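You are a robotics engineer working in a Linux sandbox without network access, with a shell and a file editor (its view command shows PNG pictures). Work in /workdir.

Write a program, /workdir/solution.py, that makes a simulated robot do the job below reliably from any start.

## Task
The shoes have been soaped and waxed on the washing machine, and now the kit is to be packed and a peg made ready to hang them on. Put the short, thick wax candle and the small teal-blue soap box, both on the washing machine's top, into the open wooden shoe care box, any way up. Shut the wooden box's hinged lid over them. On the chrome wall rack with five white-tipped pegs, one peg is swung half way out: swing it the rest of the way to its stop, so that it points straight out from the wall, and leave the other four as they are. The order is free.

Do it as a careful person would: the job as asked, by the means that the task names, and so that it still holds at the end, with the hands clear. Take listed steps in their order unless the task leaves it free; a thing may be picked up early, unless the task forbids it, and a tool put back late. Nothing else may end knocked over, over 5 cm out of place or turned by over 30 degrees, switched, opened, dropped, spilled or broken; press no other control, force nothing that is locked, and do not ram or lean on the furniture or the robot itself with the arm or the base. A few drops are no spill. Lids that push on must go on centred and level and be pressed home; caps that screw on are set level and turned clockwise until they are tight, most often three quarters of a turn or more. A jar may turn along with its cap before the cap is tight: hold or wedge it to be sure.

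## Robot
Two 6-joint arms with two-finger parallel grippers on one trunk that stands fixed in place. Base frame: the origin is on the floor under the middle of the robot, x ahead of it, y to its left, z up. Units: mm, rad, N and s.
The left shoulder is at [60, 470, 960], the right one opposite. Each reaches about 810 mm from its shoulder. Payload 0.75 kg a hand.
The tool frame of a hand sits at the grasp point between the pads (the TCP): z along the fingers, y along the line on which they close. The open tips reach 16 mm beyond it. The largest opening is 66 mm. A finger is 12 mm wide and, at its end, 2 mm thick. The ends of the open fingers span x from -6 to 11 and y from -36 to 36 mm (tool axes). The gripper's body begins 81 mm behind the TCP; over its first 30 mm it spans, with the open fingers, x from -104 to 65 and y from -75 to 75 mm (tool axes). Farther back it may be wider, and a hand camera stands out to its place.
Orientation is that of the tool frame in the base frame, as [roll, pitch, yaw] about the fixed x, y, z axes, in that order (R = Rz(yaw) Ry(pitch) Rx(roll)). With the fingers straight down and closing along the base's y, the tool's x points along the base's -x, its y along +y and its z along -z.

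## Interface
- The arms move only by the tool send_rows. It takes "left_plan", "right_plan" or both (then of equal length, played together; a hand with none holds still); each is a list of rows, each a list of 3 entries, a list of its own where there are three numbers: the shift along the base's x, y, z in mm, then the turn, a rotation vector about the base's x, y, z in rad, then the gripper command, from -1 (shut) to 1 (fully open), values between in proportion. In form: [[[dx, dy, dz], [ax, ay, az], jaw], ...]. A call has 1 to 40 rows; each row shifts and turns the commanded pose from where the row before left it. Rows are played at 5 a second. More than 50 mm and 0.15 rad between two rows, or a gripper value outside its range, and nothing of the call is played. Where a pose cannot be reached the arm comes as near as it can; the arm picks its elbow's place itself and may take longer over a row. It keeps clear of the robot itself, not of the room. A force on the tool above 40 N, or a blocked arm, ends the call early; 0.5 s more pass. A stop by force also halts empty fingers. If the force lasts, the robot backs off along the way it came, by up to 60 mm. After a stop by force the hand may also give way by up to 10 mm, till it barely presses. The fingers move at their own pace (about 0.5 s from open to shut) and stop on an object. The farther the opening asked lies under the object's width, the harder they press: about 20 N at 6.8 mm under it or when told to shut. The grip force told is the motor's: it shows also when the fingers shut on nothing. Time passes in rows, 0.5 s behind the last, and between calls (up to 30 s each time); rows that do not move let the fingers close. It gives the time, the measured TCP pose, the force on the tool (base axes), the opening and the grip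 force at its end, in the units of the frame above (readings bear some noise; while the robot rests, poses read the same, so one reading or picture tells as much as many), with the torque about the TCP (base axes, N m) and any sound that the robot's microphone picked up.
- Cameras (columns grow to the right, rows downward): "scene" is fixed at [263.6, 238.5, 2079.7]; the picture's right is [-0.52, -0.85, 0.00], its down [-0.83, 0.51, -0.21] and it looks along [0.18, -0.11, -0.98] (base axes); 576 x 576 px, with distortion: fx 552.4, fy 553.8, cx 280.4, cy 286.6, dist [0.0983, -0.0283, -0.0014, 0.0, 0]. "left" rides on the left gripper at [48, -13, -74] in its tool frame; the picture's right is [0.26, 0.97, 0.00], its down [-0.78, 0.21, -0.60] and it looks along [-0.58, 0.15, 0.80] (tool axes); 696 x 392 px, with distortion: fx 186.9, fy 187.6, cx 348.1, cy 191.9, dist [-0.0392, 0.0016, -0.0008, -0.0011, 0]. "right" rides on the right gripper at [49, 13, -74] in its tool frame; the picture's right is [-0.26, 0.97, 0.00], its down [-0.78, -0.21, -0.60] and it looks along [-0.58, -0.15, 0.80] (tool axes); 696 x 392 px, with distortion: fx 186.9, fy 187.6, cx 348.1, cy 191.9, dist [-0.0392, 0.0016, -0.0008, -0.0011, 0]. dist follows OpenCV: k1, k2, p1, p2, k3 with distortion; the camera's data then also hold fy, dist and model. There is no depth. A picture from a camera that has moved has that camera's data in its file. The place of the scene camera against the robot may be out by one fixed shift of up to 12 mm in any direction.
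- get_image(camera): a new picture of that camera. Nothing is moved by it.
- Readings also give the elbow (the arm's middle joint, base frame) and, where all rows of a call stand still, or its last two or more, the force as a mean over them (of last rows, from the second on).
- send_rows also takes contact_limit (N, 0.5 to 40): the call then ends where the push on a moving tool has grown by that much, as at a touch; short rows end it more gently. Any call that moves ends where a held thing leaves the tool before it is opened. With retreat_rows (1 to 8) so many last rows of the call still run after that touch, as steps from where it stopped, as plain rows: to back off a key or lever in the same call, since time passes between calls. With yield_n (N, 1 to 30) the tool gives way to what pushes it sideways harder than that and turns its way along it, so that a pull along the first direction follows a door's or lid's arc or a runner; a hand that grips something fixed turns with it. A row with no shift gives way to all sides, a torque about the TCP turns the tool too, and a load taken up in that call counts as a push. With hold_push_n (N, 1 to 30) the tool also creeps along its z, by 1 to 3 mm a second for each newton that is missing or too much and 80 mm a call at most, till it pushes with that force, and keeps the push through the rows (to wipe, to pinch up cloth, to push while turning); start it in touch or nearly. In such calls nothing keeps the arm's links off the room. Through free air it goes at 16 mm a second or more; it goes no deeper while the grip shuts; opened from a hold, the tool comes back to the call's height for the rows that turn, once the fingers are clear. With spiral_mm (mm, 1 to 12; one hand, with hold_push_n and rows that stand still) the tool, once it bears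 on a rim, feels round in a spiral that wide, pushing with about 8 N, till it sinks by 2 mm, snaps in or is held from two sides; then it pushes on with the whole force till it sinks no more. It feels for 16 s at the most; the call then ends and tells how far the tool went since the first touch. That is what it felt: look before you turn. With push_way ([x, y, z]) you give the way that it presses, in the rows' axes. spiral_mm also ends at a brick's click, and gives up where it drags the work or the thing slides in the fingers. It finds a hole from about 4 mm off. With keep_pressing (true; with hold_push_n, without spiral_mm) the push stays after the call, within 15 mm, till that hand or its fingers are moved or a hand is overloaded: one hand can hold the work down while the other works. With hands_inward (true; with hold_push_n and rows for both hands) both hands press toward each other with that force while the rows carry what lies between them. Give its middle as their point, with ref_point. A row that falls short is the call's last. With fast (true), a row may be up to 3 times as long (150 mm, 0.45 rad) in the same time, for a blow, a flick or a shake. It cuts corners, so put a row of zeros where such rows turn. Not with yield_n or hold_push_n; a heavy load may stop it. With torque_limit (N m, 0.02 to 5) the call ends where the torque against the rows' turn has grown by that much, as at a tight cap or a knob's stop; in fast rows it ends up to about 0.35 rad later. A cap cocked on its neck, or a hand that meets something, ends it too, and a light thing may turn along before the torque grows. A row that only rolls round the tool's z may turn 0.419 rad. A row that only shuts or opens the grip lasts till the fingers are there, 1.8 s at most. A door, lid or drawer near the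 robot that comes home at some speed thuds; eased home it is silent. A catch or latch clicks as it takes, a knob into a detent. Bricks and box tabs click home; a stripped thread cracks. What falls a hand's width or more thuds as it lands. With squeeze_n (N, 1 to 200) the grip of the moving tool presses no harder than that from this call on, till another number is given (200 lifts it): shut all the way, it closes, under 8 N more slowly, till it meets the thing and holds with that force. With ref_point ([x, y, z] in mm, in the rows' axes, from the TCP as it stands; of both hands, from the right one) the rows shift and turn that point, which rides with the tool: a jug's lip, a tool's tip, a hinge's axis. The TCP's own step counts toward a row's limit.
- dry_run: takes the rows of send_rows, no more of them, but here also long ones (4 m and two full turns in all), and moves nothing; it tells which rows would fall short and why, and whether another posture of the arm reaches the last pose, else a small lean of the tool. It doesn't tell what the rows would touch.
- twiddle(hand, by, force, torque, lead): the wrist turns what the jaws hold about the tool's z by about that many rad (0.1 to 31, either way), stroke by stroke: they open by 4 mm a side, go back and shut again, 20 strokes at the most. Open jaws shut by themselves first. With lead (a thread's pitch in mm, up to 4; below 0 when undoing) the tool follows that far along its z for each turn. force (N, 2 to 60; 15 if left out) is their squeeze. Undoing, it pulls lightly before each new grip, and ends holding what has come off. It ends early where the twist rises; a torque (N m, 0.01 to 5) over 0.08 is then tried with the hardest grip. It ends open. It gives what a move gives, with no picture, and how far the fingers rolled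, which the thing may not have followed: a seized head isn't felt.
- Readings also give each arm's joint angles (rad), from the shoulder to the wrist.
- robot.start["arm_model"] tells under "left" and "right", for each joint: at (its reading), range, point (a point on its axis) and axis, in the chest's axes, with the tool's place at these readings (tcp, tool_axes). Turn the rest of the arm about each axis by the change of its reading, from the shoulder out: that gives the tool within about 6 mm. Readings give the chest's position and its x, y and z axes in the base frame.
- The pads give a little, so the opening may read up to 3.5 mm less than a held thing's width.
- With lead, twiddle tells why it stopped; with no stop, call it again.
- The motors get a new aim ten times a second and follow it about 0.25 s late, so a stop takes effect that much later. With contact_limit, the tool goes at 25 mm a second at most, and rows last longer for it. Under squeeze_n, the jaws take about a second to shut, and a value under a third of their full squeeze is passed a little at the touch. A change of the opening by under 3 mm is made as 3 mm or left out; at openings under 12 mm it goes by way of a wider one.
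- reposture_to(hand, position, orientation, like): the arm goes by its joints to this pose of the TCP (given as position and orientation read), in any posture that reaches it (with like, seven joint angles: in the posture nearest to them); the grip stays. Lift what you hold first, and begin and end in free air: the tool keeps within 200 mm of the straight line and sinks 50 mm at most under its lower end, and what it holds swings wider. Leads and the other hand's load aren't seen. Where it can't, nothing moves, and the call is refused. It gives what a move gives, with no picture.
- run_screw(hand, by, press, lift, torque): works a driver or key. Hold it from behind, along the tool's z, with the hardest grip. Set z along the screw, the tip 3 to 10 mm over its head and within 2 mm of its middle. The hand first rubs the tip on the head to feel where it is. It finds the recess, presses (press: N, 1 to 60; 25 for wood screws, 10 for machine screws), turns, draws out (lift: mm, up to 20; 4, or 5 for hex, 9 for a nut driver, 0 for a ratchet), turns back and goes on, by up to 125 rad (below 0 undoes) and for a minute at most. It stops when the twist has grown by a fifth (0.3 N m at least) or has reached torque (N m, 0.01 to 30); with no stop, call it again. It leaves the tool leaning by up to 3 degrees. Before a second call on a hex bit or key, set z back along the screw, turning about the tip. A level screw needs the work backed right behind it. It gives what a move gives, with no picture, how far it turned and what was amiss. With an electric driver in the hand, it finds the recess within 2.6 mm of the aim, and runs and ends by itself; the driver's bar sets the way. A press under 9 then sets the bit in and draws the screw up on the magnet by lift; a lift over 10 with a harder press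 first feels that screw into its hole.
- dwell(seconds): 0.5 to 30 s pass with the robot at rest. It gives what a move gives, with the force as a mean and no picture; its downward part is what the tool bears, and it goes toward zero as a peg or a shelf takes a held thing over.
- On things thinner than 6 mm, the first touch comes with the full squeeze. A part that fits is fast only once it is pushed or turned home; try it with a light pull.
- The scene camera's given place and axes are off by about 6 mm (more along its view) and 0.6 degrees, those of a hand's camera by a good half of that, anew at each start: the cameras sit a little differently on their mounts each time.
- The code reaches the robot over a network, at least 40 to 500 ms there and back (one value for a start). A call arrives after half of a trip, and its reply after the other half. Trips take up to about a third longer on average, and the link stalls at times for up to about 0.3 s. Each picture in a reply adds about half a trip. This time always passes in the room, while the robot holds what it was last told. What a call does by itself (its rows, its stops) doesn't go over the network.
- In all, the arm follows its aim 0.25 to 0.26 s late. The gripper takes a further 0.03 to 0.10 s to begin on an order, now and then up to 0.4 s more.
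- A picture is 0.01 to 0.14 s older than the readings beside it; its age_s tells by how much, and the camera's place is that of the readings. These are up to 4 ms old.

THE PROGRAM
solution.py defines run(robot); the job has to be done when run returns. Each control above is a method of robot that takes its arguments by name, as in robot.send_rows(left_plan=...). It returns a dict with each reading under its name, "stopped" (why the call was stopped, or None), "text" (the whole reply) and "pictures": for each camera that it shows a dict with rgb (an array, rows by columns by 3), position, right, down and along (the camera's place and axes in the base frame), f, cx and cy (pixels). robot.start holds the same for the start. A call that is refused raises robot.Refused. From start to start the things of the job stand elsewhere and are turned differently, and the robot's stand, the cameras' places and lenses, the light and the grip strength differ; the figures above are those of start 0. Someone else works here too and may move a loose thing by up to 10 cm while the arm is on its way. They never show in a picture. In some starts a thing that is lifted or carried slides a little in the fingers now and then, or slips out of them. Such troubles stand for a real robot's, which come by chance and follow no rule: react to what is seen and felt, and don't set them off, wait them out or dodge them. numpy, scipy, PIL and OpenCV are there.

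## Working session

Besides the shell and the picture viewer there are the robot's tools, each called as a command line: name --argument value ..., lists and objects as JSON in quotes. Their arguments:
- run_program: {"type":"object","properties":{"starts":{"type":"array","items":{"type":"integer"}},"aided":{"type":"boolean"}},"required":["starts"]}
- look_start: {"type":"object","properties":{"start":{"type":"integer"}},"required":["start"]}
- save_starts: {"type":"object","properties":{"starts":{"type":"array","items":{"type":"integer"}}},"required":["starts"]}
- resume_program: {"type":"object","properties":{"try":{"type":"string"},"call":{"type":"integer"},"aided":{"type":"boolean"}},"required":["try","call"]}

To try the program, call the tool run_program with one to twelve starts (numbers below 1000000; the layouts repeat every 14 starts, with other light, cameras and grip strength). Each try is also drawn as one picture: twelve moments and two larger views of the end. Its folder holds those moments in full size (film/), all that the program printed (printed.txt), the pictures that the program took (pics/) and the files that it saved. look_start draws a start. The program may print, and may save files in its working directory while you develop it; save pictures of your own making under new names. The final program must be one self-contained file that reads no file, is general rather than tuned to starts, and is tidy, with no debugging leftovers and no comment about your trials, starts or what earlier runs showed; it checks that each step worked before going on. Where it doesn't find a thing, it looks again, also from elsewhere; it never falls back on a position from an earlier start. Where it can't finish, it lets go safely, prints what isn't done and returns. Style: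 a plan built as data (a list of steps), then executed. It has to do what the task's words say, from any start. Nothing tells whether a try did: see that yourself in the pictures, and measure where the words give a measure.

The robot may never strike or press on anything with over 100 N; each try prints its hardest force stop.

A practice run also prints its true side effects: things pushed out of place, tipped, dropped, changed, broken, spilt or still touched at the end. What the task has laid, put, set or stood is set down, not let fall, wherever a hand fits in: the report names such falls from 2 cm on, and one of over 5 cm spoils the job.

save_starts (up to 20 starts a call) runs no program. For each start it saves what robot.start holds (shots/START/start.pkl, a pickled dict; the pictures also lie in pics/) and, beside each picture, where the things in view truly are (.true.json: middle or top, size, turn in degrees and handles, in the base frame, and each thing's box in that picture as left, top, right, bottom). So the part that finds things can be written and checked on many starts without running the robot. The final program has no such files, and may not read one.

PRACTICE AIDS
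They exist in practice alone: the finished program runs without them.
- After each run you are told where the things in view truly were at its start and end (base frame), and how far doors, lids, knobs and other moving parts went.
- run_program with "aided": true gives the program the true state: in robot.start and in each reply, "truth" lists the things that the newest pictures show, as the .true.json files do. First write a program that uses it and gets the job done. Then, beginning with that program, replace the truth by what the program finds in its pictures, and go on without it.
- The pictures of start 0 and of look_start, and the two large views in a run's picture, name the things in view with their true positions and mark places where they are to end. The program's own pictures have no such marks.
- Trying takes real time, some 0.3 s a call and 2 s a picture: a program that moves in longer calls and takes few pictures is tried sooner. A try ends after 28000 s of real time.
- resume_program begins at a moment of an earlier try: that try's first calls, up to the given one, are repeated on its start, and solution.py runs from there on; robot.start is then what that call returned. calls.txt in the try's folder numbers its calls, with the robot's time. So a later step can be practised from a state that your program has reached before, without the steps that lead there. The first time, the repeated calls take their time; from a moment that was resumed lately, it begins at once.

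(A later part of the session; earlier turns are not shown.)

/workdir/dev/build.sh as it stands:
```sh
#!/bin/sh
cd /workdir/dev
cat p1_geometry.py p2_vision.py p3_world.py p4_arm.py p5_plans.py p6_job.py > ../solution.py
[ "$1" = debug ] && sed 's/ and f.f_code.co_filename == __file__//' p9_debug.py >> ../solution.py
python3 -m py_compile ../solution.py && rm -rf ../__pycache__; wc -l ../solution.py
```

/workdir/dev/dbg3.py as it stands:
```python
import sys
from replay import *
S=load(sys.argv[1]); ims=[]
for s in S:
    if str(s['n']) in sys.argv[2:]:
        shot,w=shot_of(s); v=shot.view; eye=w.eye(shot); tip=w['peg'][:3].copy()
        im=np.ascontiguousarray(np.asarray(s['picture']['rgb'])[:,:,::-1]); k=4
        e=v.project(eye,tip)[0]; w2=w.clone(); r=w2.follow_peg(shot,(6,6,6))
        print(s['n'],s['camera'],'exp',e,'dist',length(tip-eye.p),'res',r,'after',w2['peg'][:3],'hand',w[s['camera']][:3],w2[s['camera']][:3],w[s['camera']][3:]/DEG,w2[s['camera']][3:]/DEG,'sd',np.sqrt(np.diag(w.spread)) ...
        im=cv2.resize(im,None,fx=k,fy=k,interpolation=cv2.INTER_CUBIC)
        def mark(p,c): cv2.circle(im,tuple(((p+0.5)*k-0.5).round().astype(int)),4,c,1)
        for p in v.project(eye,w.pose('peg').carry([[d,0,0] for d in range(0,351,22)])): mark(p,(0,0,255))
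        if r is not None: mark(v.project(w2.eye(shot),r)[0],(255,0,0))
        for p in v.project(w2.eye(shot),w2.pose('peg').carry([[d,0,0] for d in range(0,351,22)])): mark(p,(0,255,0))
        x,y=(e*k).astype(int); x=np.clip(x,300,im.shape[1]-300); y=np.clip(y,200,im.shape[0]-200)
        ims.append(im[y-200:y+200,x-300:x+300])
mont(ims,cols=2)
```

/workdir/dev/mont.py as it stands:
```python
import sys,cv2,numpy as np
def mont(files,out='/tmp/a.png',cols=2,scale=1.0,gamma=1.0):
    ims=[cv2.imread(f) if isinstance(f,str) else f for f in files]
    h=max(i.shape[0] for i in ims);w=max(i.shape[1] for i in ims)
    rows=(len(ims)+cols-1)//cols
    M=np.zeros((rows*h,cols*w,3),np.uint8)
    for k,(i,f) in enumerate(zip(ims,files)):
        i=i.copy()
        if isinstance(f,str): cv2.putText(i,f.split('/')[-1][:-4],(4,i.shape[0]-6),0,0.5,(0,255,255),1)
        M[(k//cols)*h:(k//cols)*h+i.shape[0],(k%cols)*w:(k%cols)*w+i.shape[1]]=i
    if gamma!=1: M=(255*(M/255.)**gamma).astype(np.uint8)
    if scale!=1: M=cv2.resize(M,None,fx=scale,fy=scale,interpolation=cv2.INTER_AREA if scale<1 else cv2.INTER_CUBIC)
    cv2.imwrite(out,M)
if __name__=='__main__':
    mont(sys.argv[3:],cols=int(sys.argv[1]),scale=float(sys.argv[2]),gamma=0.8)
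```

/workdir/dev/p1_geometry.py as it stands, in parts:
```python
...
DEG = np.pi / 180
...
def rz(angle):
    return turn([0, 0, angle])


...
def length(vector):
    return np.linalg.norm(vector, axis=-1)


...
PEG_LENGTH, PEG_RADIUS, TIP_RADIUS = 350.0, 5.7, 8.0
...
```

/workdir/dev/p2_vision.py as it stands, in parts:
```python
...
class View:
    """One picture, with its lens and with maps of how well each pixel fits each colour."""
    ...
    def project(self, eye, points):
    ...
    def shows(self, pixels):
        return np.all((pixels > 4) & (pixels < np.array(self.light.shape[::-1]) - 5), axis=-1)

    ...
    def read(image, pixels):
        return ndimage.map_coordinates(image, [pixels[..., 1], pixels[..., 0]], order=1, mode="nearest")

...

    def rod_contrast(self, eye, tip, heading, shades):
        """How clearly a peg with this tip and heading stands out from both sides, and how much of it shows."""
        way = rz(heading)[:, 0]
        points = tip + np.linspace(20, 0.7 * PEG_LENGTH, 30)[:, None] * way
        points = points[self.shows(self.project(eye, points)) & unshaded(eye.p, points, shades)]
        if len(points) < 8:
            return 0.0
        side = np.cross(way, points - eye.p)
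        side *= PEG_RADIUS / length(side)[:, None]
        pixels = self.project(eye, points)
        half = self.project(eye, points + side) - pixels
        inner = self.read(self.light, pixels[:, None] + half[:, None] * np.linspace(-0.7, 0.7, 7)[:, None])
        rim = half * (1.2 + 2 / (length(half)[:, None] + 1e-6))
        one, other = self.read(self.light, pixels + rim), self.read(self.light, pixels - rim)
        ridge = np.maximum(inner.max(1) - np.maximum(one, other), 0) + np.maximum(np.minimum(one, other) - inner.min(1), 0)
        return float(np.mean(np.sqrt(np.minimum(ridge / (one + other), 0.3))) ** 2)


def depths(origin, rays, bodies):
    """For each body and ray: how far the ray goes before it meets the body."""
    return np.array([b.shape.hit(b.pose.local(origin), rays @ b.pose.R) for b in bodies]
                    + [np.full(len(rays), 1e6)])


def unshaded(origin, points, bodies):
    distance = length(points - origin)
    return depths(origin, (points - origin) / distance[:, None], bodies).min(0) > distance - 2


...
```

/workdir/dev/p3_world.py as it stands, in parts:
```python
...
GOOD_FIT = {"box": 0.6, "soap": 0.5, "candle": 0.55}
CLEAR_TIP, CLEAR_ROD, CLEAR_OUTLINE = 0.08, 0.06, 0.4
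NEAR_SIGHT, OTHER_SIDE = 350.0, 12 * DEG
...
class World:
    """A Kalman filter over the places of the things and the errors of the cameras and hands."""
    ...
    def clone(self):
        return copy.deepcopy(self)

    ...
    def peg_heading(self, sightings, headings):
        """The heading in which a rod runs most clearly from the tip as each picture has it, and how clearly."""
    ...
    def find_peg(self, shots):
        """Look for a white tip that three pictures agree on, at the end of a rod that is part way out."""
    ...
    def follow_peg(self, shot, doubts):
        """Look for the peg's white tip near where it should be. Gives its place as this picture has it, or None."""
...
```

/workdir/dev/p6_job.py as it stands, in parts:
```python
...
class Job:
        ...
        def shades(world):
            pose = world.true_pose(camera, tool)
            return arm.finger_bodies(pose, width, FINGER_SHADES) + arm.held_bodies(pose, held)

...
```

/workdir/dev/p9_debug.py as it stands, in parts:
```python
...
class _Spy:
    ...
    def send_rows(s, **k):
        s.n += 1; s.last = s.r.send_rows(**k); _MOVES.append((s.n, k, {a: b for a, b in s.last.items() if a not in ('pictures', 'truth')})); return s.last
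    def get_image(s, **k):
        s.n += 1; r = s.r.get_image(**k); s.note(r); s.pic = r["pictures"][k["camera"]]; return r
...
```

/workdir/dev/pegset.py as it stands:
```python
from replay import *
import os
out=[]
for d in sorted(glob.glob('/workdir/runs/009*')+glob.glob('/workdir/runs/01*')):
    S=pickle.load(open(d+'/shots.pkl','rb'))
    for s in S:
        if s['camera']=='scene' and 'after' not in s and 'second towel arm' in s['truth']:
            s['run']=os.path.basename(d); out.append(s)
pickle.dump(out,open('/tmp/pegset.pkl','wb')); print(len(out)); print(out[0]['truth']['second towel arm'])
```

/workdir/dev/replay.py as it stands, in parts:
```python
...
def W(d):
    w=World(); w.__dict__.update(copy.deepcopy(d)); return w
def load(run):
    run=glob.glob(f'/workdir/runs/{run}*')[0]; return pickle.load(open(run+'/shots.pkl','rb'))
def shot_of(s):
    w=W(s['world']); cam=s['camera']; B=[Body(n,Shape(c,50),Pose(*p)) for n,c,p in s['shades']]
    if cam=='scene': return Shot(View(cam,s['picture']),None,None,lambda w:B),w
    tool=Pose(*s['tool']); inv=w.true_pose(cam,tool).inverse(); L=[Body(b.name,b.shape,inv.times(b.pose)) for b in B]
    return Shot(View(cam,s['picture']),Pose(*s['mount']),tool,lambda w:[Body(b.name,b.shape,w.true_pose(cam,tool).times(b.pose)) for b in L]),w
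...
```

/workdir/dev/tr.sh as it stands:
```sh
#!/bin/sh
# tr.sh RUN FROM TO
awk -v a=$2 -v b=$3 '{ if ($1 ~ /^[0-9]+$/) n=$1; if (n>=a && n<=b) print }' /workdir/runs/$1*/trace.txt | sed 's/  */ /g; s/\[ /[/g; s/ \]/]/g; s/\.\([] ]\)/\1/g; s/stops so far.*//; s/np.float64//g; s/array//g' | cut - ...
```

View /tmp/a.png

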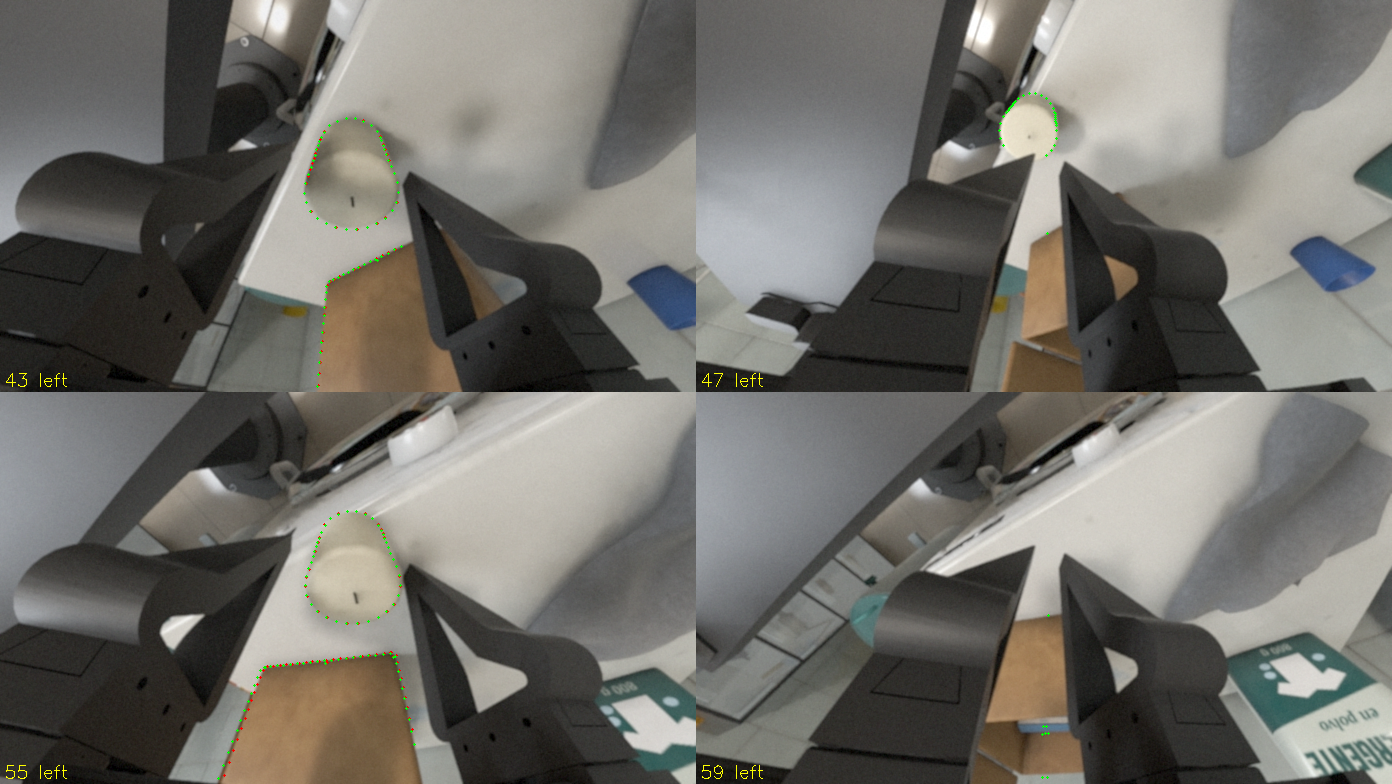

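```bash
cd /workdir; cp solution.py /tmp/sol_debug.py; sed -n 40,48p runs/014_start60/calls.txt | cut -c1-200; dev/tr.sh 011_start42 44 52; dev/tr.sh 012_start59 40 48
cat > solution.py <<'E'
import numpy as np, cv2
def run(robot):
    ims=[]
    def look(tag,r):
        g=robot.get_image(camera="left"); im=np.ascontiguousarray(g["pictures"]["left"]["rgb"][60:300,200:500,::-1])
        c=[t for t in g.get("truth",[]) if "candle" in t["name"]]
        print(tag,r["t"],r["left_position"],r["left_width"],r["left_finger_force"],r["stopped"],c and c[0]["centre"])
        cv2.putText(im,tag,(3,14),0,0.5,(0,255,255),1); ims.append(im)
    look("held",robot.start)
    for k in range(8):
        r=robot.send_rows(left_plan=[[[0,0,5],[0,0,0],-1]]*2); look(f"up{k}",r)
    ims+= [0*ims[0]]*(10-len(ims))
    cv2.imwrite("lift.png",np.vstack([np.hstack(ims[:5]),np.hstack(ims[5:])]))
E
```

```text
40 59.6 s get_image
41 61.1 s send_rows
42 63.0 s send_rows
43 63.2 s get_image
44 64.9 s send_rows
45 67.7 s send_rows
46 69.0 s send_rows
47 69.2 s get_image
48 71.1 s send_rows
44 LOOK left top850 lid100 box+0.96[-1.1 0.5] soap-0.00[-0.5 0.1] candle+0.84[-2.7 2] cpu9
45 t70 l pick<pack 6 [308 389 889] lag [0.3 -0.4 -0.2] [-0.1 -0 -0] F [2 1 8] w 65.9 
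46 LOOK left top850 lid100 box+0.95[-1.2 -0.1] soap-0.00[-0.5 0] candle+0.77[-2.6 1.1] cpu9
47 t72 l set_opening<pick 2 [308 389 888] lag [-0 -0.4 -1] [0.1 -0.1 0] F [6 2 11] w 43.3 
48 t75 l pick<pack 8 [297 400 949] lag [-3.1 -2.3 -17.6] [0.4 1.8 -0] F [-2 2 -1] w 0.0 stopped in row 7 (left hand): the held thing left the tool; the commanded pose is now the measured one
TROUBLE in pack ('candle',)
49 t76 l set_opening<recover 2 [297 400 949] lag [0 -0.5 0.2] [-0.2 -0 -0] F [-2 -2 -1] w 16.0 
50 LOOK left top850 lid100 box-0.00[-1.2 -0.1] soap-0.00[-0.5 0] candle+0.90[-2.4 3.2] cpu9
51 t79 l set_opening<travel 2 [297 400 949] lag [0.1 -0.2 0.2] [-0.1 -0.1 -0.1] F [-3 0 -3] w 65.9 
52 t83 l travel<pick 17 [290 400 968] lag [-1.2 0.6 0.1] [0.8 0.3 -0.1] F [-7 4 -3] w 65.9 
40 t64 l settle<pick 2 [305 304 927] lag [-1.7 1 -2.3] [-0.3 0.1 -0.1] F [-6 3 1] w 66.0 
41 t65 l pick<pack 6 [304 296 891] lag [-0.6 -0.4 1.5] [0 0.1 0] F [2 0 8] w 66.0 
42 LOOK left top851 lid100 box-0.32[-3.2 0.2] soap-0.00[-2.6 0.5] candle+0.83[-0.2 -3.6] cpu8
43 t67 l set_opening<pick 2 [304 296 891] lag [-0.4 -0.2 0.3] [0 0.1 0.1] F [-4 3 4] w 42.5 
44 t70 l pick<pack 8 [305 310 955] lag [-3.2 -1 -13.3] [0.9 1.8 -0.1] F [-2 2 -1] w 0.0 stopped in row 8 (left hand): the held thing left the tool; the commanded pose is now the measured one
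TROUBLE in pack ('candle',)
45 t71 l set_opening<recover 2 [305 310 955] lag [0.1 0.1 0] [0 0 -0.1] F [-3 2 -2] w 16.1 
46 t75 l withdraw<recover 13 [313 323 1153] lag [0.2 -2.4 -1.3] [0.1 -0.4 -0.2] F [-11 2 -11] w 16.1 
47 LOOK left top851 lid100 box+0.84[-1.8 -2.6] soap-0.52[-2.4 0.1] candle-0.93[-1 -2.5] cpu8
48 LOOK scene top852 lid100 box+0.92[-2.1 -2.2] soap+0.80[-3.1 -1.6] candle-0.81[-1.8 -3.5] cpu9
```

resume_program --try "014_start60" --call 44 --aided true

```text
start 60: the program ran to its end; ended at 78 s after 17 calls; force stops 0; side effects: pillar candle was let fall 3 cm into its place; picture: runs/015_start60/film.png
truly, at the start (base frame, mm): pillar candle middle [299.0, 308.0, 875.0], turned 96.0 degrees; shoe care box middle [507.0, 179.0, 910.0], turned 162.0 degrees; laundry soap box middle [398.0, 325.0, 880.0], turned 0.0 degrees; shoe care box lid middle [478.0, 89.0, 1046.0], turned to 100.0 degrees (shut 0.0, open 100.0); second towel arm middle [704.0, 6.0, 1165.0], turned to 45.0 degrees (shut 0.0, open 95.0); floor rag middle [420.0, 499.0, 862.0], its own corners [[423.0, 526.0, 853.0], [490.0, 408.0, 853.0], [287.0, 513.0, 855.0], [466.0, 619.0, 856.0]], 55% lying open; spark button middle [640.0, -490.0, 1230.0], slid to -0.0 (shut 0.0, open 3.0); water heater knob middle [630.0, -360.0, 1230.0], turned to 0.0 degrees (shut 0.0, open 130.0); washing machine program dial middle [256.0, 385.0, 776.0], turned to 0.0 degrees (shut 0.0, open 315.0); washing machine soap drawer middle [347.0, 566.0, 770.0], slid to 0.0 (shut 0.0, open 200.0); washing powder bag middle [668.0, 530.0, 955.0], turned -90.0 degrees
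truly, at the end (base frame, mm): pillar candle middle [283.0, 307.0, 875.0], turned 97.0 degrees; shoe care box middle [507.0, 179.0, 910.0], turned 162.0 degrees; laundry soap box middle [575.0, 136.0, 886.0], turned 64.0 degrees; shoe care box lid middle [478.0, 89.0, 1046.0], turned to 100.0 degrees (shut 0.0, open 100.0); second towel arm middle [704.0, 6.0, 1165.0], turned to 45.0 degrees (shut 0.0, open 95.0); washing machine program dial middle [256.0, 385.0, 776.0], turned to 0.0 degrees (shut 0.0, open 315.0); washing machine power button middle [264.0, 230.0, 760.0], slid to -0.0 (shut 0.0, open 2.0); floor rag middle [420.0, 499.0, 862.0], its own corners [[423.0, 526.0, 853.0], [490.0, 408.0, 853.0], [287.0, 513.0, 855.0], [466.0, 619.0, 856.0]], 55% lying open; washing machine start button middle [264.0, 125.0, 760.0], slid to -0.0 (shut 0.0, open 2.0); washing machine soap drawer middle [347.0, 566.0, 770.0], slid to 0.0 (shut 0.0, open 200.0); spark button middle [640.0, -490.0, 1230.0], slid to -0.0 (shut 0.0, open 3.0); water heater knob middle [630.0, -360.0, 1230.0], turned to 0.0 degrees (shut 0.0, open 130.0); washing powder bag middle [668.0, 530.0, 955.0], turned -90.0 degrees
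truly, parts that move: shoe care box lid turns from 0 (shut) to 100 (open) degrees: 100 at the start, 100 to 100 on the way, 100 at the end; second towel arm turns from 0 (shut) to 95 (open) degrees: 45 at the start, 45 to 45 on the way, 45 at the end; spark button slides from 0 (shut) to 3 (open) mm: -0 at the start, -0 to -0 on the way, -0 at the end; water heater knob turns from 0 (shut) to 130 (open) degrees: 0 at the start, 0 to 0 on the way, 0 at the end; washing machine program dial turns from 0 (shut) to 315 (open) degrees: 0 at the start, 0 to 0 on the way, 0 at the end; washing machine soap drawer slides from 0 (shut) to 200 (open) mm: 0 at the start, 0 to 0 on the way, 0 at the end; washing machine power button slides from 0 (shut) to 2 (open) mm: -0 at the start, -0 to -0 on the way, -0 at the end; washing machine start button slides from 0 (shut) to 2 (open) mm: -0 at the start, -0 to -0 on the way, -0 at the end
held 64.9 [299.6, 305.8, 889.3] 42.2 32.8 None [299.0, 308.0, 875.0]
up0 66.6 [295.9, 308.7, 890.3] 42.2 32.8 None [294.0, 311.0, 876.0]
up1 68.0 [295.5, 308.5, 896.9] 42.2 32.9 None [294.0, 311.0, 883.0]
up2 69.5 [295.5, 308.6, 906.7] 42.2 33.1 None [294.0, 311.0, 893.0]
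up3 70.9 [296.1, 308.2, 916.0] 42.2 33.6 None [295.0, 310.0, 902.0]
up4 72.3 [296.3, 307.8, 925.6] 42.2 33.3 None [295.0, 310.0, 912.0]
up5 74.5 [297.5, 306.7, 937.6] 0.0 25.9 stopped in row 2 (left hand): the held thing left the tool; the commanded pose is now the measured one [283.0, 307.0, 875.0]
up6 75.9 [295.0, 308.5, 939.8] 0.0 25.8 None [283.0, 307.0, 875.0]
up7 77.4 [295.6, 308.1, 949.1] 0.0 25.9 None [283.0, 307.0, 875.0]
```

```bash
cd /workdir/dev; ./build.sh debug; ./tr.sh 014_start68 76 122; python3 dbg3.py 014_start68 116 118
```

```text
1563 ../solution.py
76 t112 l travel<take_peg 17 [461 186 1180] lag [-1.6 3.4 6.6] [0.1 0.5 -0.8] F [1 -1 4] w 66.0 
 follow_peg [560.1 215.7 1159]
78 t114 l take_peg<swing_peg 5 [508 198 1156] lag [-1.9 -2.4 -2.7] [0.7 0.6 -1.1] F [-10 8 -2] w 66.0 
79 t115 l settle<take_peg 2 [510 200 1159] lag [0.3 -0.5 -0.2] [0.2 0.2 -0.1] F [-9 10 -3] w 66.0 
 follow_peg [563.3 217.1 1158.3]
81 t117 l take_peg<swing_peg 5 [551 199 1157] lag [-0.2 -0.4 -1.5] [0.1 0.1 0.3] F [-12 7 -2] w 66.0 
 follow_peg [562.6 217.2 1159.3]
83 t119 l take_peg<swing_peg 4 [576 198 1157] lag [-2 -0 -1.9] [-0.2 -0.1 0.2] F [-12 8 -3] w 66.0 
84 t120 l set_opening<take_peg 2 [578 199 1161] lag [0.4 0.6 3.1] [0.2 -0.4 0.1] F [-4 1 3] w 11.4 
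85 t124 l carry_peg<g 20 [482 -19 1165] lag [-2.8 -0.8 5.9] [-0.4 -0.6 -0.2] F [-13 14 -0] w 10.8 
86 t126 l creep<carry_peg 2 [482 -19 1164] lag [-2.9 0.7 5.2] [-0.5 -0.5 -0.1] F [-11 13 -0] w 10.8 
87 t126 l creep<carry_peg 2 [482 -22 1165] lag [-2.9 -0.3 5.5] [-0.4 -0.4 -0.3] F [-13 16 -1] w 10.8 
88 t128 l creep<carry_peg 2 [482 -23 1165] lag [-3 0.6 5.5] [-0.4 -0.4 -0.3] F [-11 15 -1] w 10.8 
89 t128 l creep<carry_peg 2 [482 -26 1165] lag [-3.1 -0.8 5.4] [-0.3 -0.4 -0.3] F [-12 15 -1] w 10.8 
90 t129 l creep<carry_peg 2 [481 -29 1165] lag [-3.4 -1.7 5.4] [-0.3 -0.4 -0.3] F [-12 15 -0] w 10.8 
91 t130 l creep<carry_peg 2 [481 -31 1165] lag [-3.2 -2 5.5] [-0.3 -0.3 -0.2] F [-11 15 -0] w 10.6 
92 t131 l creep<carry_peg 2 [481 -33 1165] lag [-3.4 -1.6 5.3] [-0.4 -0.6 -0.2] F [-10 14 2] w 10.6 
93 t132 l creep<carry_peg 2 [481 -35 1165] lag [-3.5 -2.4 5.3] [-0.3 -0.5 -0.2] F [-12 16 -0] w 10.6 
94 t133 l creep<carry_peg 2 [481 -38 1165] lag [-3.5 -2.7 5.6] [-0.2 -0.6 -0.4] F [-10 8 3] w 10.6 
95 t134 l creep<carry_peg 2 [481 -39 1165] lag [-3.6 -1.8 5.5] [-0.3 -0.5 -0.5] F [-11 15 1] w 10.6 
96 t135 l creep<carry_peg 2 [481 -41 1165] lag [-3.6 -2.4 5.3] [-0.3 -0.5 -0.4] F [-12 16 -0] w 10.6 
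97 t136 l creep<carry_peg 2 [481 -43 1165] lag [-4 -2.6 5.4] [-0.3 -0.5 -0.4] F [-13 15 0] w 10.6 
98 t137 l creep<carry_peg 2 [481 -45 1165] lag [-4.2 -2.7 5.3] [-0.3 -0.5 -0.3] F [-12 16 -0] w 10.6 
99 t138 l creep<carry_peg 2 [481 -47 1165] lag [-4 -2.8 5.5] [-0.2 -0.4 -0.3] F [-13 15 -1] w 10.6 
100 t139 l creep<carry_peg 2 [481 -49 1165] lag [-3.9 -2.7 5.5] [-0.4 -0.7 -0.3] F [-13 14 0] w 10.6 
101 t140 l creep<carry_peg 2 [481 -50 1165] lag [-4.2 -2.1 5.6] [-0.4 -0.7 -0.2] F [-12 16 0] w 10.6 
102 t141 l creep<carry_peg 2 [481 -53 1165] lag [-4 -2.9 5.5] [-0.4 -0.6 -0.2] F [-12 15 0] w 10.6 
103 t142 l creep<carry_peg 2 [481 -55 1165] lag [-4.2 -3.1 5.4] [-0.4 -0.6 -0.2] F [-13 16 0] w 10.8 
104 t143 l creep<carry_peg 2 [481 -56 1165] lag [-4.5 -2.3 5.8] [-0.4 -0.7 -0.5] F [-11 11 2] w 10.8 
105 t144 l creep<carry_peg 2 [481 -57 1165] lag [-4.3 -1.8 5.5] [-0.4 -0.8 -0.5] F [-14 16 -0] w 10.8 
106 t145 l creep<carry_peg 2 [481 -60 1165] lag [-4.5 -2.6 5.5] [-0.4 -0.7 -0.5] F [-13 16 -1] w 10.8 
107 t146 l creep<carry_peg 2 [481 -62 1165] lag [-4.5 -2.7 5.6] [-0.3 -0.6 -0.6] F [-14 16 -1] w 10.8 
108 t147 l creep<carry_peg 2 [482 -63 1165] lag [-4.5 -2.1 5.8] [-0.3 -0.6 -0.5] F [-12 17 -0] w 10.8 
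109 t148 l creep<carry_peg 2 [482 -66 1165] lag [-4.7 -3 5.7] [-0.3 -0.7 -0.5] F [-12 16 0] w 10.6 
110 t149 l creep<carry_peg 2 [482 -66 1165] lag [-4.9 -1.6 5.7] [-0.3 -0.7 -0.4] F [-12 16 1] w 10.6 
111 t150 l creep<carry_peg 2 [482 -67 1165] lag [-4.9 -0.3 5.8] [-0.3 -0.7 -0.4] F [-10 12 2] w 10.6 
 carry_peg (True, ([466.7, -65.6, 1159.3]), (6.5))
112 t152 l set_opening<leave_peg 2 [487 -66 1156] lag [0.4 0.8 -3.1] [-0.3 0.1 0.1] F [-6 8 0] w 65.6 
113 t153 l leave_peg<swing_peg 3 [473 -73 1152] lag [5.9 -5.2 -18.8] [1.4 0.8 -0.1] F [8 -12 -1] w 65.6 
114 t154 l leave_peg<swing_peg 4 [442 -74 1169] lag [-0.2 -3.3 -1.9] [0.6 -0 -0.1] F [11 -21 1] w 65.6 
115 t156 l leave_peg<swing_peg 5 [393 -77 1173] lag [0.4 -0.2 1.9] [-0.1 -0.1 -0] F [9 -21 2] w 65.6 
 follow_peg [457.5 -68 1158.9]
 follow_peg None
 follow_peg None
 follow_peg None
 follow_peg None
 follow_peg None
 follow_peg None
 measure_peg (False, ([466.7, -65.6, 1159.3]), (6.5), -1, 93.1)
117 t162 l travel<park 23 [302 478 1185] lag [1.1 8.8 26.5] [2.8 1 1.3] F [10 -1 9] w 65.6 
 follow_peg [457.5 -68 1158.9]
 follow_peg None
 follow_peg None
 follow_peg None
 follow_peg None
 follow_peg None
 follow_peg None
 measure_peg (False, ([466.7, -65.6, 1159.3]), (6.5), -1, 93.1)
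TROUBLE in swing_peg ()
 follow_peg [457.5 -68 1158.9]
 follow_peg None
 follow_peg None
 follow_peg None
 follow_peg None
 follow_peg None
 follow_peg None
 measure_peg (False, ([466.7, -65.6, 1159.3]), (6.5), -1, 93.1)
 follow_peg [457.5 -68 1158.9]
 follow_peg None
 follow_peg None
 follow_peg None
 follow_peg None
 follow_peg None
 follow_peg None
 measure_peg (False, ([466.7, -65.6, 1159.3]), (6.5), -1, 93.1)
TROUBLE in swing_peg ()
 follow_peg [457.5 -68 1158.9]
 follow_peg None
 follow_peg None
 follow_peg None
 follow_peg None
 follow_peg None
 follow_peg None
 measure_peg (False, ([466.7, -65.6, 1159.3]), (6.5), -1, 93.1)
 follow_peg [457.5 -68 1158.9]
 follow_peg None
 follow_peg None
 follow_peg None
 follow_peg None
 follow_peg None
 follow_peg None
 measure_peg (False, ([466.7, -65.6, 1159.3]), (6.5), -1, 93.1)
TROUBLE in swing_peg ()
116 scene exp [279.4 479.8] dist 937.9577024430761 res [ 458.   -67.  1157.6] after [ 458.4  -66.7 1157.7] hand [-0.8  7.7  3.9] [0.2 8.7 4.1] [ 0.1 -0.1 -0.1] [ 0.1 -0.1 -0. ] sd [13.   6.4  4.6  0. ]
118 scene exp [279.4 479.8] dist 937.9577024430761 res [ 458.   -67.  1157.6] after [ 458.4  -66.7 1157.7] hand [-0.8  7.7  3.9] [0.2 8.7 4.1] [ 0.1 -0.1 -0.1] [ 0.1 -0.1 -0. ] sd [13.   6.4  4.6  0. ]
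```

View /tmp/a.png

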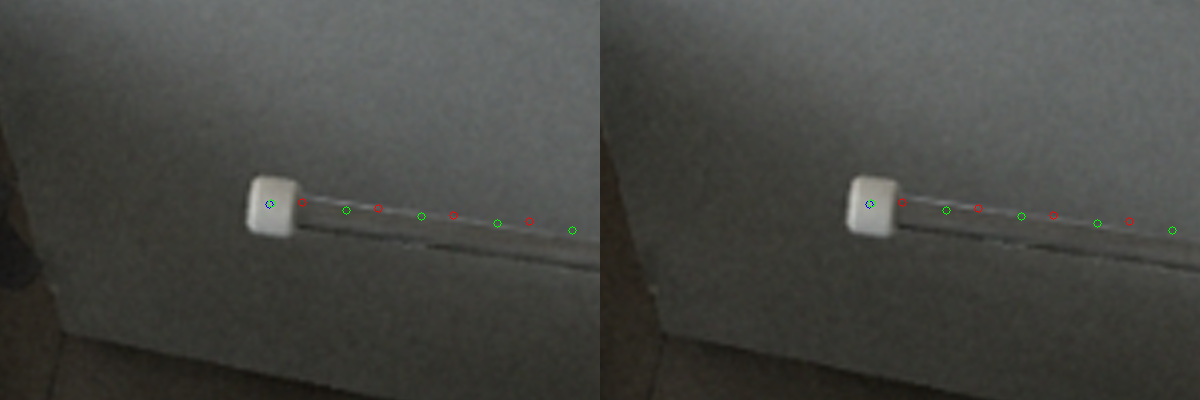

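```bash
cd /workdir/dev; python3 pegset.py; cat > rodev.py <<'E'
from replay import *
S=pickle.load(open('/tmp/pegset.pkl','rb'))
def new(self, eye, tip, heading, shades, span=1.6, n=9, cap=0.5):
    way = rz(heading)[:, 0]
    points = tip + np.linspace(20, 0.7 * PEG_LENGTH, 48)[:, None] * way
    points = points[self.shows(self.project(eye, points)) & unshaded(eye.p, points, shades)]
    if len(points) < 12: return 0.0
    side = np.cross(way, points - eye.p)
    side *= PEG_RADIUS / length(side)[:, None]
    pixels = self.project(eye, points)
    half = self.project(eye, points + side) - pixels
    profile = np.log(self.read(self.light, pixels[:, None] + half[:, None] * np.linspace(-span, span, 17)[:, None]))
    slope = abs(ndimage.uniform_filter1d(np.diff(profile, axis=1), n, axis=0))
    return float(np.mean(np.sqrt(np.minimum(np.minimum(slope[:, :7].sum(1), slope[:, -7:].sum(1)), cap))) ** 2)
old=View.rod_contrast
import functools
variants={'old':old,'new':new,'new1.3':functools.partialmethod(new,span=1.3),'new2':functools.partialmethod(new,span=2.0,cap=1.0)}
res={k:[] for k in variants}; rng=np.random.default_rng(0)
for s in S:
    shot,w=shot_of(s); t=s['truth']['second towel arm']; h=(t['now']-90)*DEG
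    w=w.clone(); tip=w.follow_peg(shot,(20,20,1))
    if tip is None: print(s['run'],s['n'],'no cap'); continue
    eye=w.eye(shot); sh=shot.shades(w); ft=tip+np.r_[rng.normal(0,1,2)*20+[0,50],0]
    for k,f in variants.items():
        View.rod_contrast=f
        hs=w['peg'][3]+np.arange(-14,14.1,.5)*DEG
        hh,c=w.peg_heading([(shot,tip)],hs); _,cf=w.peg_heading([(shot,ft)],hs[::2])
        res[k].append((c,(hh-h)/DEG,cf,t['now']))
np.set_printoptions(precision=3)
for k,r in res.items():
    r=np.array(r); e=r[r[:,3]>80,1]; print(k,'true',np.sort(r[:,0])[[0,3,6,8,12,20,45]],'false',np.percentile(r[:,2],[50,80,95,100]),'err',np.sort(r[:,1])[[0,1,2,-3,-2,-1]],e.mean().round(2),e.std().round(2), np.sort(e)[[0,-1]])
E
python3 rodev.py
```

```text
old true [0.115 0.124 0.131 0.133 0.136 0.146 0.17 ] false [0.022 0.048 0.12  0.18 ] err [-1.017 -1.    -1.     1.     1.     1.5  ] 0.07 0.45 [-1.017  0.821]
new true [0.187 0.219 0.228 0.241 0.246 0.253 0.293] false [0.05  0.086 0.155 0.281] err [-1.    -1.    -0.711  1.5    1.5    1.5  ] 0.17 0.45 [-0.711  1.23 ]
new1.3 true [0.185 0.21  0.223 0.227 0.237 0.246 0.288] false [0.043 0.075 0.135 0.28 ] err [-1.  -1.  -1.   1.5  1.5  1.5] 0.24 0.4 [-0.595  1.024]
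new2 true [0.188 0.216 0.227 0.23  0.247 0.255 0.295] false [0.057 0.094 0.164 0.284] err [-1.  -1.  -1.   1.5  1.5  1.5] 0.17 0.45 [-0.711  1.23 ]Traceback (most recent call last):
  File "/workdir/dev/pegset.py", line 5, in <module>
    S=pickle.load(open(d+'/shots.pkl','rb'))
                  ~~~~^^^^^^^^^^^^^^^^^^^^^
FileNotFoundError: [Errno 2] No such file or directory: '/workdir/runs/015_start60/shots.pkl'
```

```bash
cd /workdir/dev; sed -i "s#^    S=pickle.load#    if not os.path.exists(d+'/shots.pkl'): continue\n    S=pickle.load#" pegset.py; python3 pegset.py; python3 rodev.py
```

```text
106
{'name': 'second towel arm', 'centre': [704.0, 56.0, 1165.0], 'handles': [[612.0, 148.0, 1165.0]], 'moves': 'turns', 'axis': [0.0, 0.0, 1.0], 'pivot': [810.0, -50.0, 1165.0], 'now': 45.0, 'shut_open': [0.0, 95.0]}
old true [0.046 0.049 0.065 0.12  0.124 0.136 0.16 ] false [0.022 0.05  0.117 0.18 ] err [-1.017 -1.    -1.     1.     1.246  1.5  ] 0.02 0.47 [-1.017  1.246]
new true [0.187 0.207 0.212 0.214 0.226 0.246 0.28 ] false [0.052 0.087 0.148 0.281] err [-1.    -1.    -0.711  1.5    1.5    1.5  ] 0.13 0.44 [-0.711  1.23 ]
new1.3 true [0.18  0.198 0.202 0.203 0.217 0.237 0.272] false [0.045 0.075 0.132 0.28 ] err [-1.  -1.  -1.   1.5  1.5  1.5] 0.19 0.39 [-0.595  1.024]
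new2 true [0.188 0.213 0.217 0.221 0.225 0.247 0.278] false [0.059 0.094 0.16  0.284] err [-1.  -1.  -1.   1.5  1.5  1.5] 0.08 0.49 [-0.711  1.23 ]
```

```bash
cd /workdir/dev; cat > /tmp/e22.py <<'E'
p='/workdir/dev/p2_vision.py'; s=open(p).read()
a=s.index('    def rod_contrast'); b=s.index('def depths(')
new='''    def rod_contrast(self, eye, tip, heading, shades):
        """How clearly the picture has edges along both sides of a peg with this tip and heading."""
        way = rz(heading)[:, 0]
        points = tip + np.linspace(20, 0.7 * PEG_LENGTH, 48)[:, None] * way
        points = points[self.shows(self.project(eye, points)) & unshaded(eye.p, points, shades)]
        if len(points) < 12:
            return 0.0
        side = np.cross(way, points - eye.p)
        side *= PEG_RADIUS / length(side)[:, None]
        pixels = self.project(eye, points)
        half = self.project(eye, points + side) - pixels
        profiles = self.read(self.light, pixels[:, None] + half[:, None] * np.linspace(-1.5, 1.5, 17)[:, None])
        slopes = abs(ndimage.uniform_filter1d(np.diff(np.log(profiles), axis=1), 9, axis=0))
        weaker = np.minimum(slopes[:, :7].sum(1), slopes[:, -7:].sum(1))
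        return float(np.mean(np.sqrt(np.minimum(weaker, 0.5))) ** 2)


'''
open('/tmp/old_rod.py','w').write(s[a:b])
open(p,'w').write(s[:a]+new+s[b:])
p='/workdir/dev/p3_world.py'; s=open(p).read()
open(p,'w').write(s.replace('CLEAR_OUTLINE = 0.08, 0.06, 0.4','CLEAR_OUTLINE = 0.08, 0.11, 0.4'))
E
python3 /tmp/e22.py
cat > findev.py <<'E'
from replay import *
import os,textwrap
new=View.rod_contrast; ns=dict(globals()); exec(textwrap.dedent(open('/tmp/old_rod.py').read()),ns); old=ns['rod_contrast']
log=[]; ph=World.peg_heading
def ph2(self,sg,hs):
    r=ph(self,sg,hs); log.append((sg[0][1],r[0]/DEG,r[1])); return r
World.peg_heading=ph2
for d in sorted(glob.glob('/workdir/runs/01[1-4]*'))[int(sys.argv[1])::2]:
    S=pickle.load(open(d+'/shots.pkl','rb'))
    S=[s for s in S if 'peg' not in s['world']['known']]
    t=[s for s in S if 'second towel arm' in s['truth']][0]['truth']['second towel arm']; tip=np.array(t['pivot'])-350*rz(-45*DEG)[:,0]
    ov=[s for s in S if s['camera']=='scene'][-1]; hs=[s for s in S if s['camera']!='scene'][-3:]
    shots=[shot_of(s)[0] for s in [ov]+hs]; o=os.path.basename(d)+f' n{len(S)}'
    for f,th in((old,.06),(new,.11)):
        View.rod_contrast=f; CLEAR_ROD=th; w=W(S[-1]['after']); log.clear(); ok=w.find_peg(shots)
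        good=[l for l in log if length(l[0]-tip)<25]; bad=[l for l in log if length(l[0]-tip)>=25 and 15<abs(l[1])<70]
        o+=f" | {ok} {(w['peg'][:3]-tip).round(0)} {w['peg'][3]/DEG:.0f} c{max([l[2] for l in good]+[0]):.2f} bad{len(bad)}:{max([l[2] for l in bad]+[0]):.2f}"
    print(o,flush=True)
E
python3 findev.py 0 > /tmp/f0.txt 2>&1 & python3 findev.py 1 > /tmp/f1.txt 2>&1; wait; sort /tmp/f0.txt /tmp/f1.txt
```

```text
011_start31 n6 | True [-12. -13.  11.] -44 c0.14 bad6:0.27 | True [-12. -13.  11.] -44 c0.22 bad4:0.18
011_start40 n6 | True [-5. -7.  9.] -43 c0.18 bad0:0.00 | True [-5. -7.  9.] -43 c0.31 bad0:0.00
011_start41 n6 | True [-4. -2.  9.] -43 c0.16 bad2:0.02 | True [-4. -2.  9.] -43 c0.28 bad5:0.08
011_start42 n6 | True [ 0. -3.  3.] -45 c0.25 bad10:0.24 | True [-0. -3.  3.] -44 c0.32 bad9:0.39
011_start43 n6 | True [-7. -6. 12.] -44 c0.15 bad1:0.13 | True [-7. -6. 12.] -44 c0.23 bad3:0.21
011_start44 n6 | True [2. 5. 0.] -43 c0.14 bad0:0.00 | True [2. 5. 0.] -43 c0.25 bad0:0.00
011_start45 n6 | True [ -6. -11.   6.] -44 c0.19 bad1:0.19 | True [ -6. -11.   6.] -44 c0.32 bad1:0.29
011_start46 n6 | True [-1. -3.  3.] -44 c0.25 bad4:0.04 | True [-1. -3.  3.] -44 c0.50 bad5:0.12
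011_start47 n6 | True [-12. -10.  15.] -43 c0.18 bad0:0.00 | True [-12. -10.  15.] -43 c0.26 bad0:0.00
011_start48 n6 | True [-7. -7.  8.] -44 c0.18 bad0:0.00 | True [-7. -7.  8.] -44 c0.32 bad0:0.00
012_start45 n6 | True [ -6. -10.   7.] -44 c0.19 bad0:0.00 | True [ -6. -10.   7.] -44 c0.32 bad0:0.00
012_start49 n6 | True [-4. -4.  1.] -45 c0.25 bad1:0.23 | True [-4. -4.  1.] -45 c0.42 bad1:0.41
012_start50 n6 | True [ -2. -10.   6.] -44 c0.18 bad3:0.07 | True [ -2. -10.   6.] -44 c0.32 bad7:0.20
012_start51 n6 | True [ 1. -0.  4.] -43 c0.20 bad1:0.06 | True [ 1. -0.  4.] -43 c0.36 bad1:0.11
012_start52 n6 | True [-1.  2.  5.] -43 c0.19 bad0:0.00 | True [-1.  2.  5.] -43 c0.33 bad0:0.00
012_start53 n6 | True [-1. -6.  5.] -44 c0.15 bad4:0.09 | True [-1. -6.  5.] -43 c0.23 bad1:0.18
012_start58 n6 | True [ 4. -1. -0.] -44 c0.22 bad0:0.00 | True [ 4. -1. -0.] -44 c0.35 bad0:0.00
012_start59 n6 | True [-6. -8.  8.] -44 c0.17 bad1:0.03 | True [-6. -8.  8.] -44 c0.36 bad1:0.08
013_start1 n6 | True [-5. -6.  6.] -44 c0.23 bad0:0.00 | True [-5. -6.  6.] -44 c0.34 bad2:0.10
013_start2 n6 | True [-2. -2.  0.] -44 c0.19 bad0:0.00 | True [-2. -2.  0.] -44 c0.31 bad0:0.00
013_start7 n6 | True [ 4. -4.  2.] -44 c0.26 bad1:0.22 | True [ 4. -4.  2.] -44 c0.40 bad3:0.37
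013_start9 n6 | True [-3. -5.  3.] -45 c0.20 bad0:0.00 | True [-3. -5.  3.] -45 c0.31 bad0:0.00
014_start60 n6 | True [-2. -5.  3.] -44 c0.18 bad4:0.15 | True [-2. -5.  3.] -45 c0.28 bad3:0.26
014_start61 n6 | True [ -8. -14.  10.] -45 c0.17 bad1:0.06 | True [ -8. -14.  10.] -44 c0.25 bad1:0.08
014_start62 n6 | True [-3. -8. 11.] -44 c0.27 bad0:0.00 | True [-3. -8. 11.] -44 c0.50 bad1:0.06
014_start66 n6 | True [ 8. -1.  6.] -45 c0.27 bad1:0.24 | True [ 7. -1.  6.] -44 c0.29 bad1:0.31
014_start68 n6 | True [ -7. -10.   9.] -44 c0.30 bad1:0.08 | True [ -7. -10.   9.] -44 c0.50 bad2:0.08
014_start69 n6 | True [-5. -5.  8.] -45 c0.26 bad2:0.03 | True [-7. -5.  8.] -44 c0.28 bad5:0.21
014_start70 n6 | True [ 0. -6.  4.] -44 c0.25 bad1:0.13 | True [ 0. -6.  4.] -45 c0.49 bad0:0.00
014_start73 n6 | True [-7. -6.  8.] -44 c0.15 bad3:0.15 | True [-7. -6.  8.] -44 c0.31 bad3:0.31
```

```bash
cd /workdir/dev; cat > carry.py <<'E'
import pickle,glob,os,numpy as np,re
for d in sorted(glob.glob('/workdir/runs/01[124]*')):
    st,M=pickle.load(open(d+'/moves.pkl','rb')); who={}
    for l in open(d+'/trace.txt'):
        m=re.match(r'(\d+) t\d+ \w (\S+)',l)
        if m: who[int(m[1])]=m[2]
    S=pickle.load(open(d+'/shots.pkl','rb')); edge=S[0]['truth']['washing machine program dial']['centre'][0]+14 if 'washing machine program dial' in S[0]['truth'] else 270
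    o=[]; prev=None; path=None
    for n,k,r in M:
        p=np.array(r['left_position']); w=who[n]
        if w=='set_opening<pick': path=[p]
        elif path is not None and 'left_plan' in k:
            path+=list(prev+np.cumsum([row[0] for row in k['left_plan']],0))
            if w.startswith('set_down') or 'recover' in w:
                P=np.array(path); o.append(f"x0 {P[0,0]-edge:.0f} min {P[:,0].min()-edge:.0f} ymin {P[:,1].min():.0f} zmax {P[:,2].max():.0f}"); path=None
        prev=p
    print(os.path.basename(d),edge,' | '.join(o))
E
python3 carry.py
```

```text
011_start31 270.0 x0 240 min 109 ymin 131 zmax 1199 | x0 34 min -23 ymin 134 zmax 1240
011_start40 270.0 x0 126 min 126 ymin 245 zmax 1050 | x0 33 min 26 ymin 224 zmax 1048
011_start41 270.0 x0 160 min 154 ymin 231 zmax 1045 | x0 42 min 31 ymin 232 zmax 1047
011_start42 270.0 x0 133 min 132 ymin 254 zmax 1106 | x0 38 min 27 ymin 390 zmax 966 | x0 26 min 17 ymin 263 zmax 1051
011_start43 270.0 x0 239 min 146 ymin 227 zmax 1103 | x0 47 min 43 ymin 233 zmax 1045
011_start44 270.0 x0 290 min 188 ymin 154 zmax 1106 | x0 136 min 96 ymin 167 zmax 1042
011_start45 270.0 x0 241 min 111 ymin 132 zmax 1199 | x0 34 min -9 ymin 132 zmax 1250
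011_start46 270.0 x0 128 min 69 ymin 174 zmax 1068 | x0 29 min 28 ymin 196 zmax 1048
011_start47 270.0 x0 179 min 165 ymin 222 zmax 1111 | x0 125 min 84 ymin 225 zmax 1045
011_start48 220.0 x0 218 min 138 ymin 193 zmax 1058 | x0 61 min 55 ymin 197 zmax 1049
012_start45 270.0 x0 240 min 109 ymin 133 zmax 1199 | x0 36 min -4 ymin 151 zmax 1212
012_start49 270.0 x0 266 min 142 ymin 142 zmax 1101 | x0 120 min 115 ymin 146 zmax 1041
012_start50 270.0 x0 144 min 7 ymin 210 zmax 1236 | x0 53 min -24 ymin 229 zmax 1121
012_start51 270.0 x0 217 min 147 ymin 183 zmax 1126 | x0 50 min -29 ymin 198 zmax 1050
012_start52 270.0 x0 208 min 170 ymin 166 zmax 1105 | x0 56 min 53 ymin 166 zmax 1044
012_start53 270.0 x0 207 min 26 ymin 210 zmax 1238 | x0 70 min -44 ymin 203 zmax 1213
012_start58 270.0 x0 291 min 193 ymin 153 zmax 1111 | x0 136 min 129 ymin 149 zmax 1112
012_start59 270.0 x0 240 min 110 ymin 133 zmax 1199 | x0 34 min 34 ymin 296 zmax 970 | x0 41 min -14 ymin 134 zmax 1115
014_start60 270.0 x0 129 min 76 ymin 170 zmax 1114 | x0 30 min 27 ymin 306 zmax 968 | x0 12 min 10 ymin 304 zmax 967
014_start61 270.0 x0 179 min 165 ymin 222 zmax 1112 | x0 38 min 26 ymin 231 zmax 1048
014_start62 220.0 x0 216 min 186 ymin 194 zmax 1056 | x0 57 min 57 ymin 198 zmax 1048
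014_start66 270.0 x0 208 min 172 ymin 165 zmax 1106 | x0 56 min 55 ymin 166 zmax 1044
014_start68 270.0 x0 124 min 124 ymin 245 zmax 1049 | x0 31 min 24 ymin 224 zmax 1048
014_start69 270.0 x0 160 min 157 ymin 219 zmax 1110 | x0 139 min 78 ymin 231 zmax 1044
014_start70 270.0 x0 133 min 133 ymin 221 zmax 1111 | x0 41 min 37 ymin 243 zmax 1046
014_start73 270.0 x0 241 min 110 ymin 132 zmax 1199 | x0 34 min -8 ymin 131 zmax 1170
```

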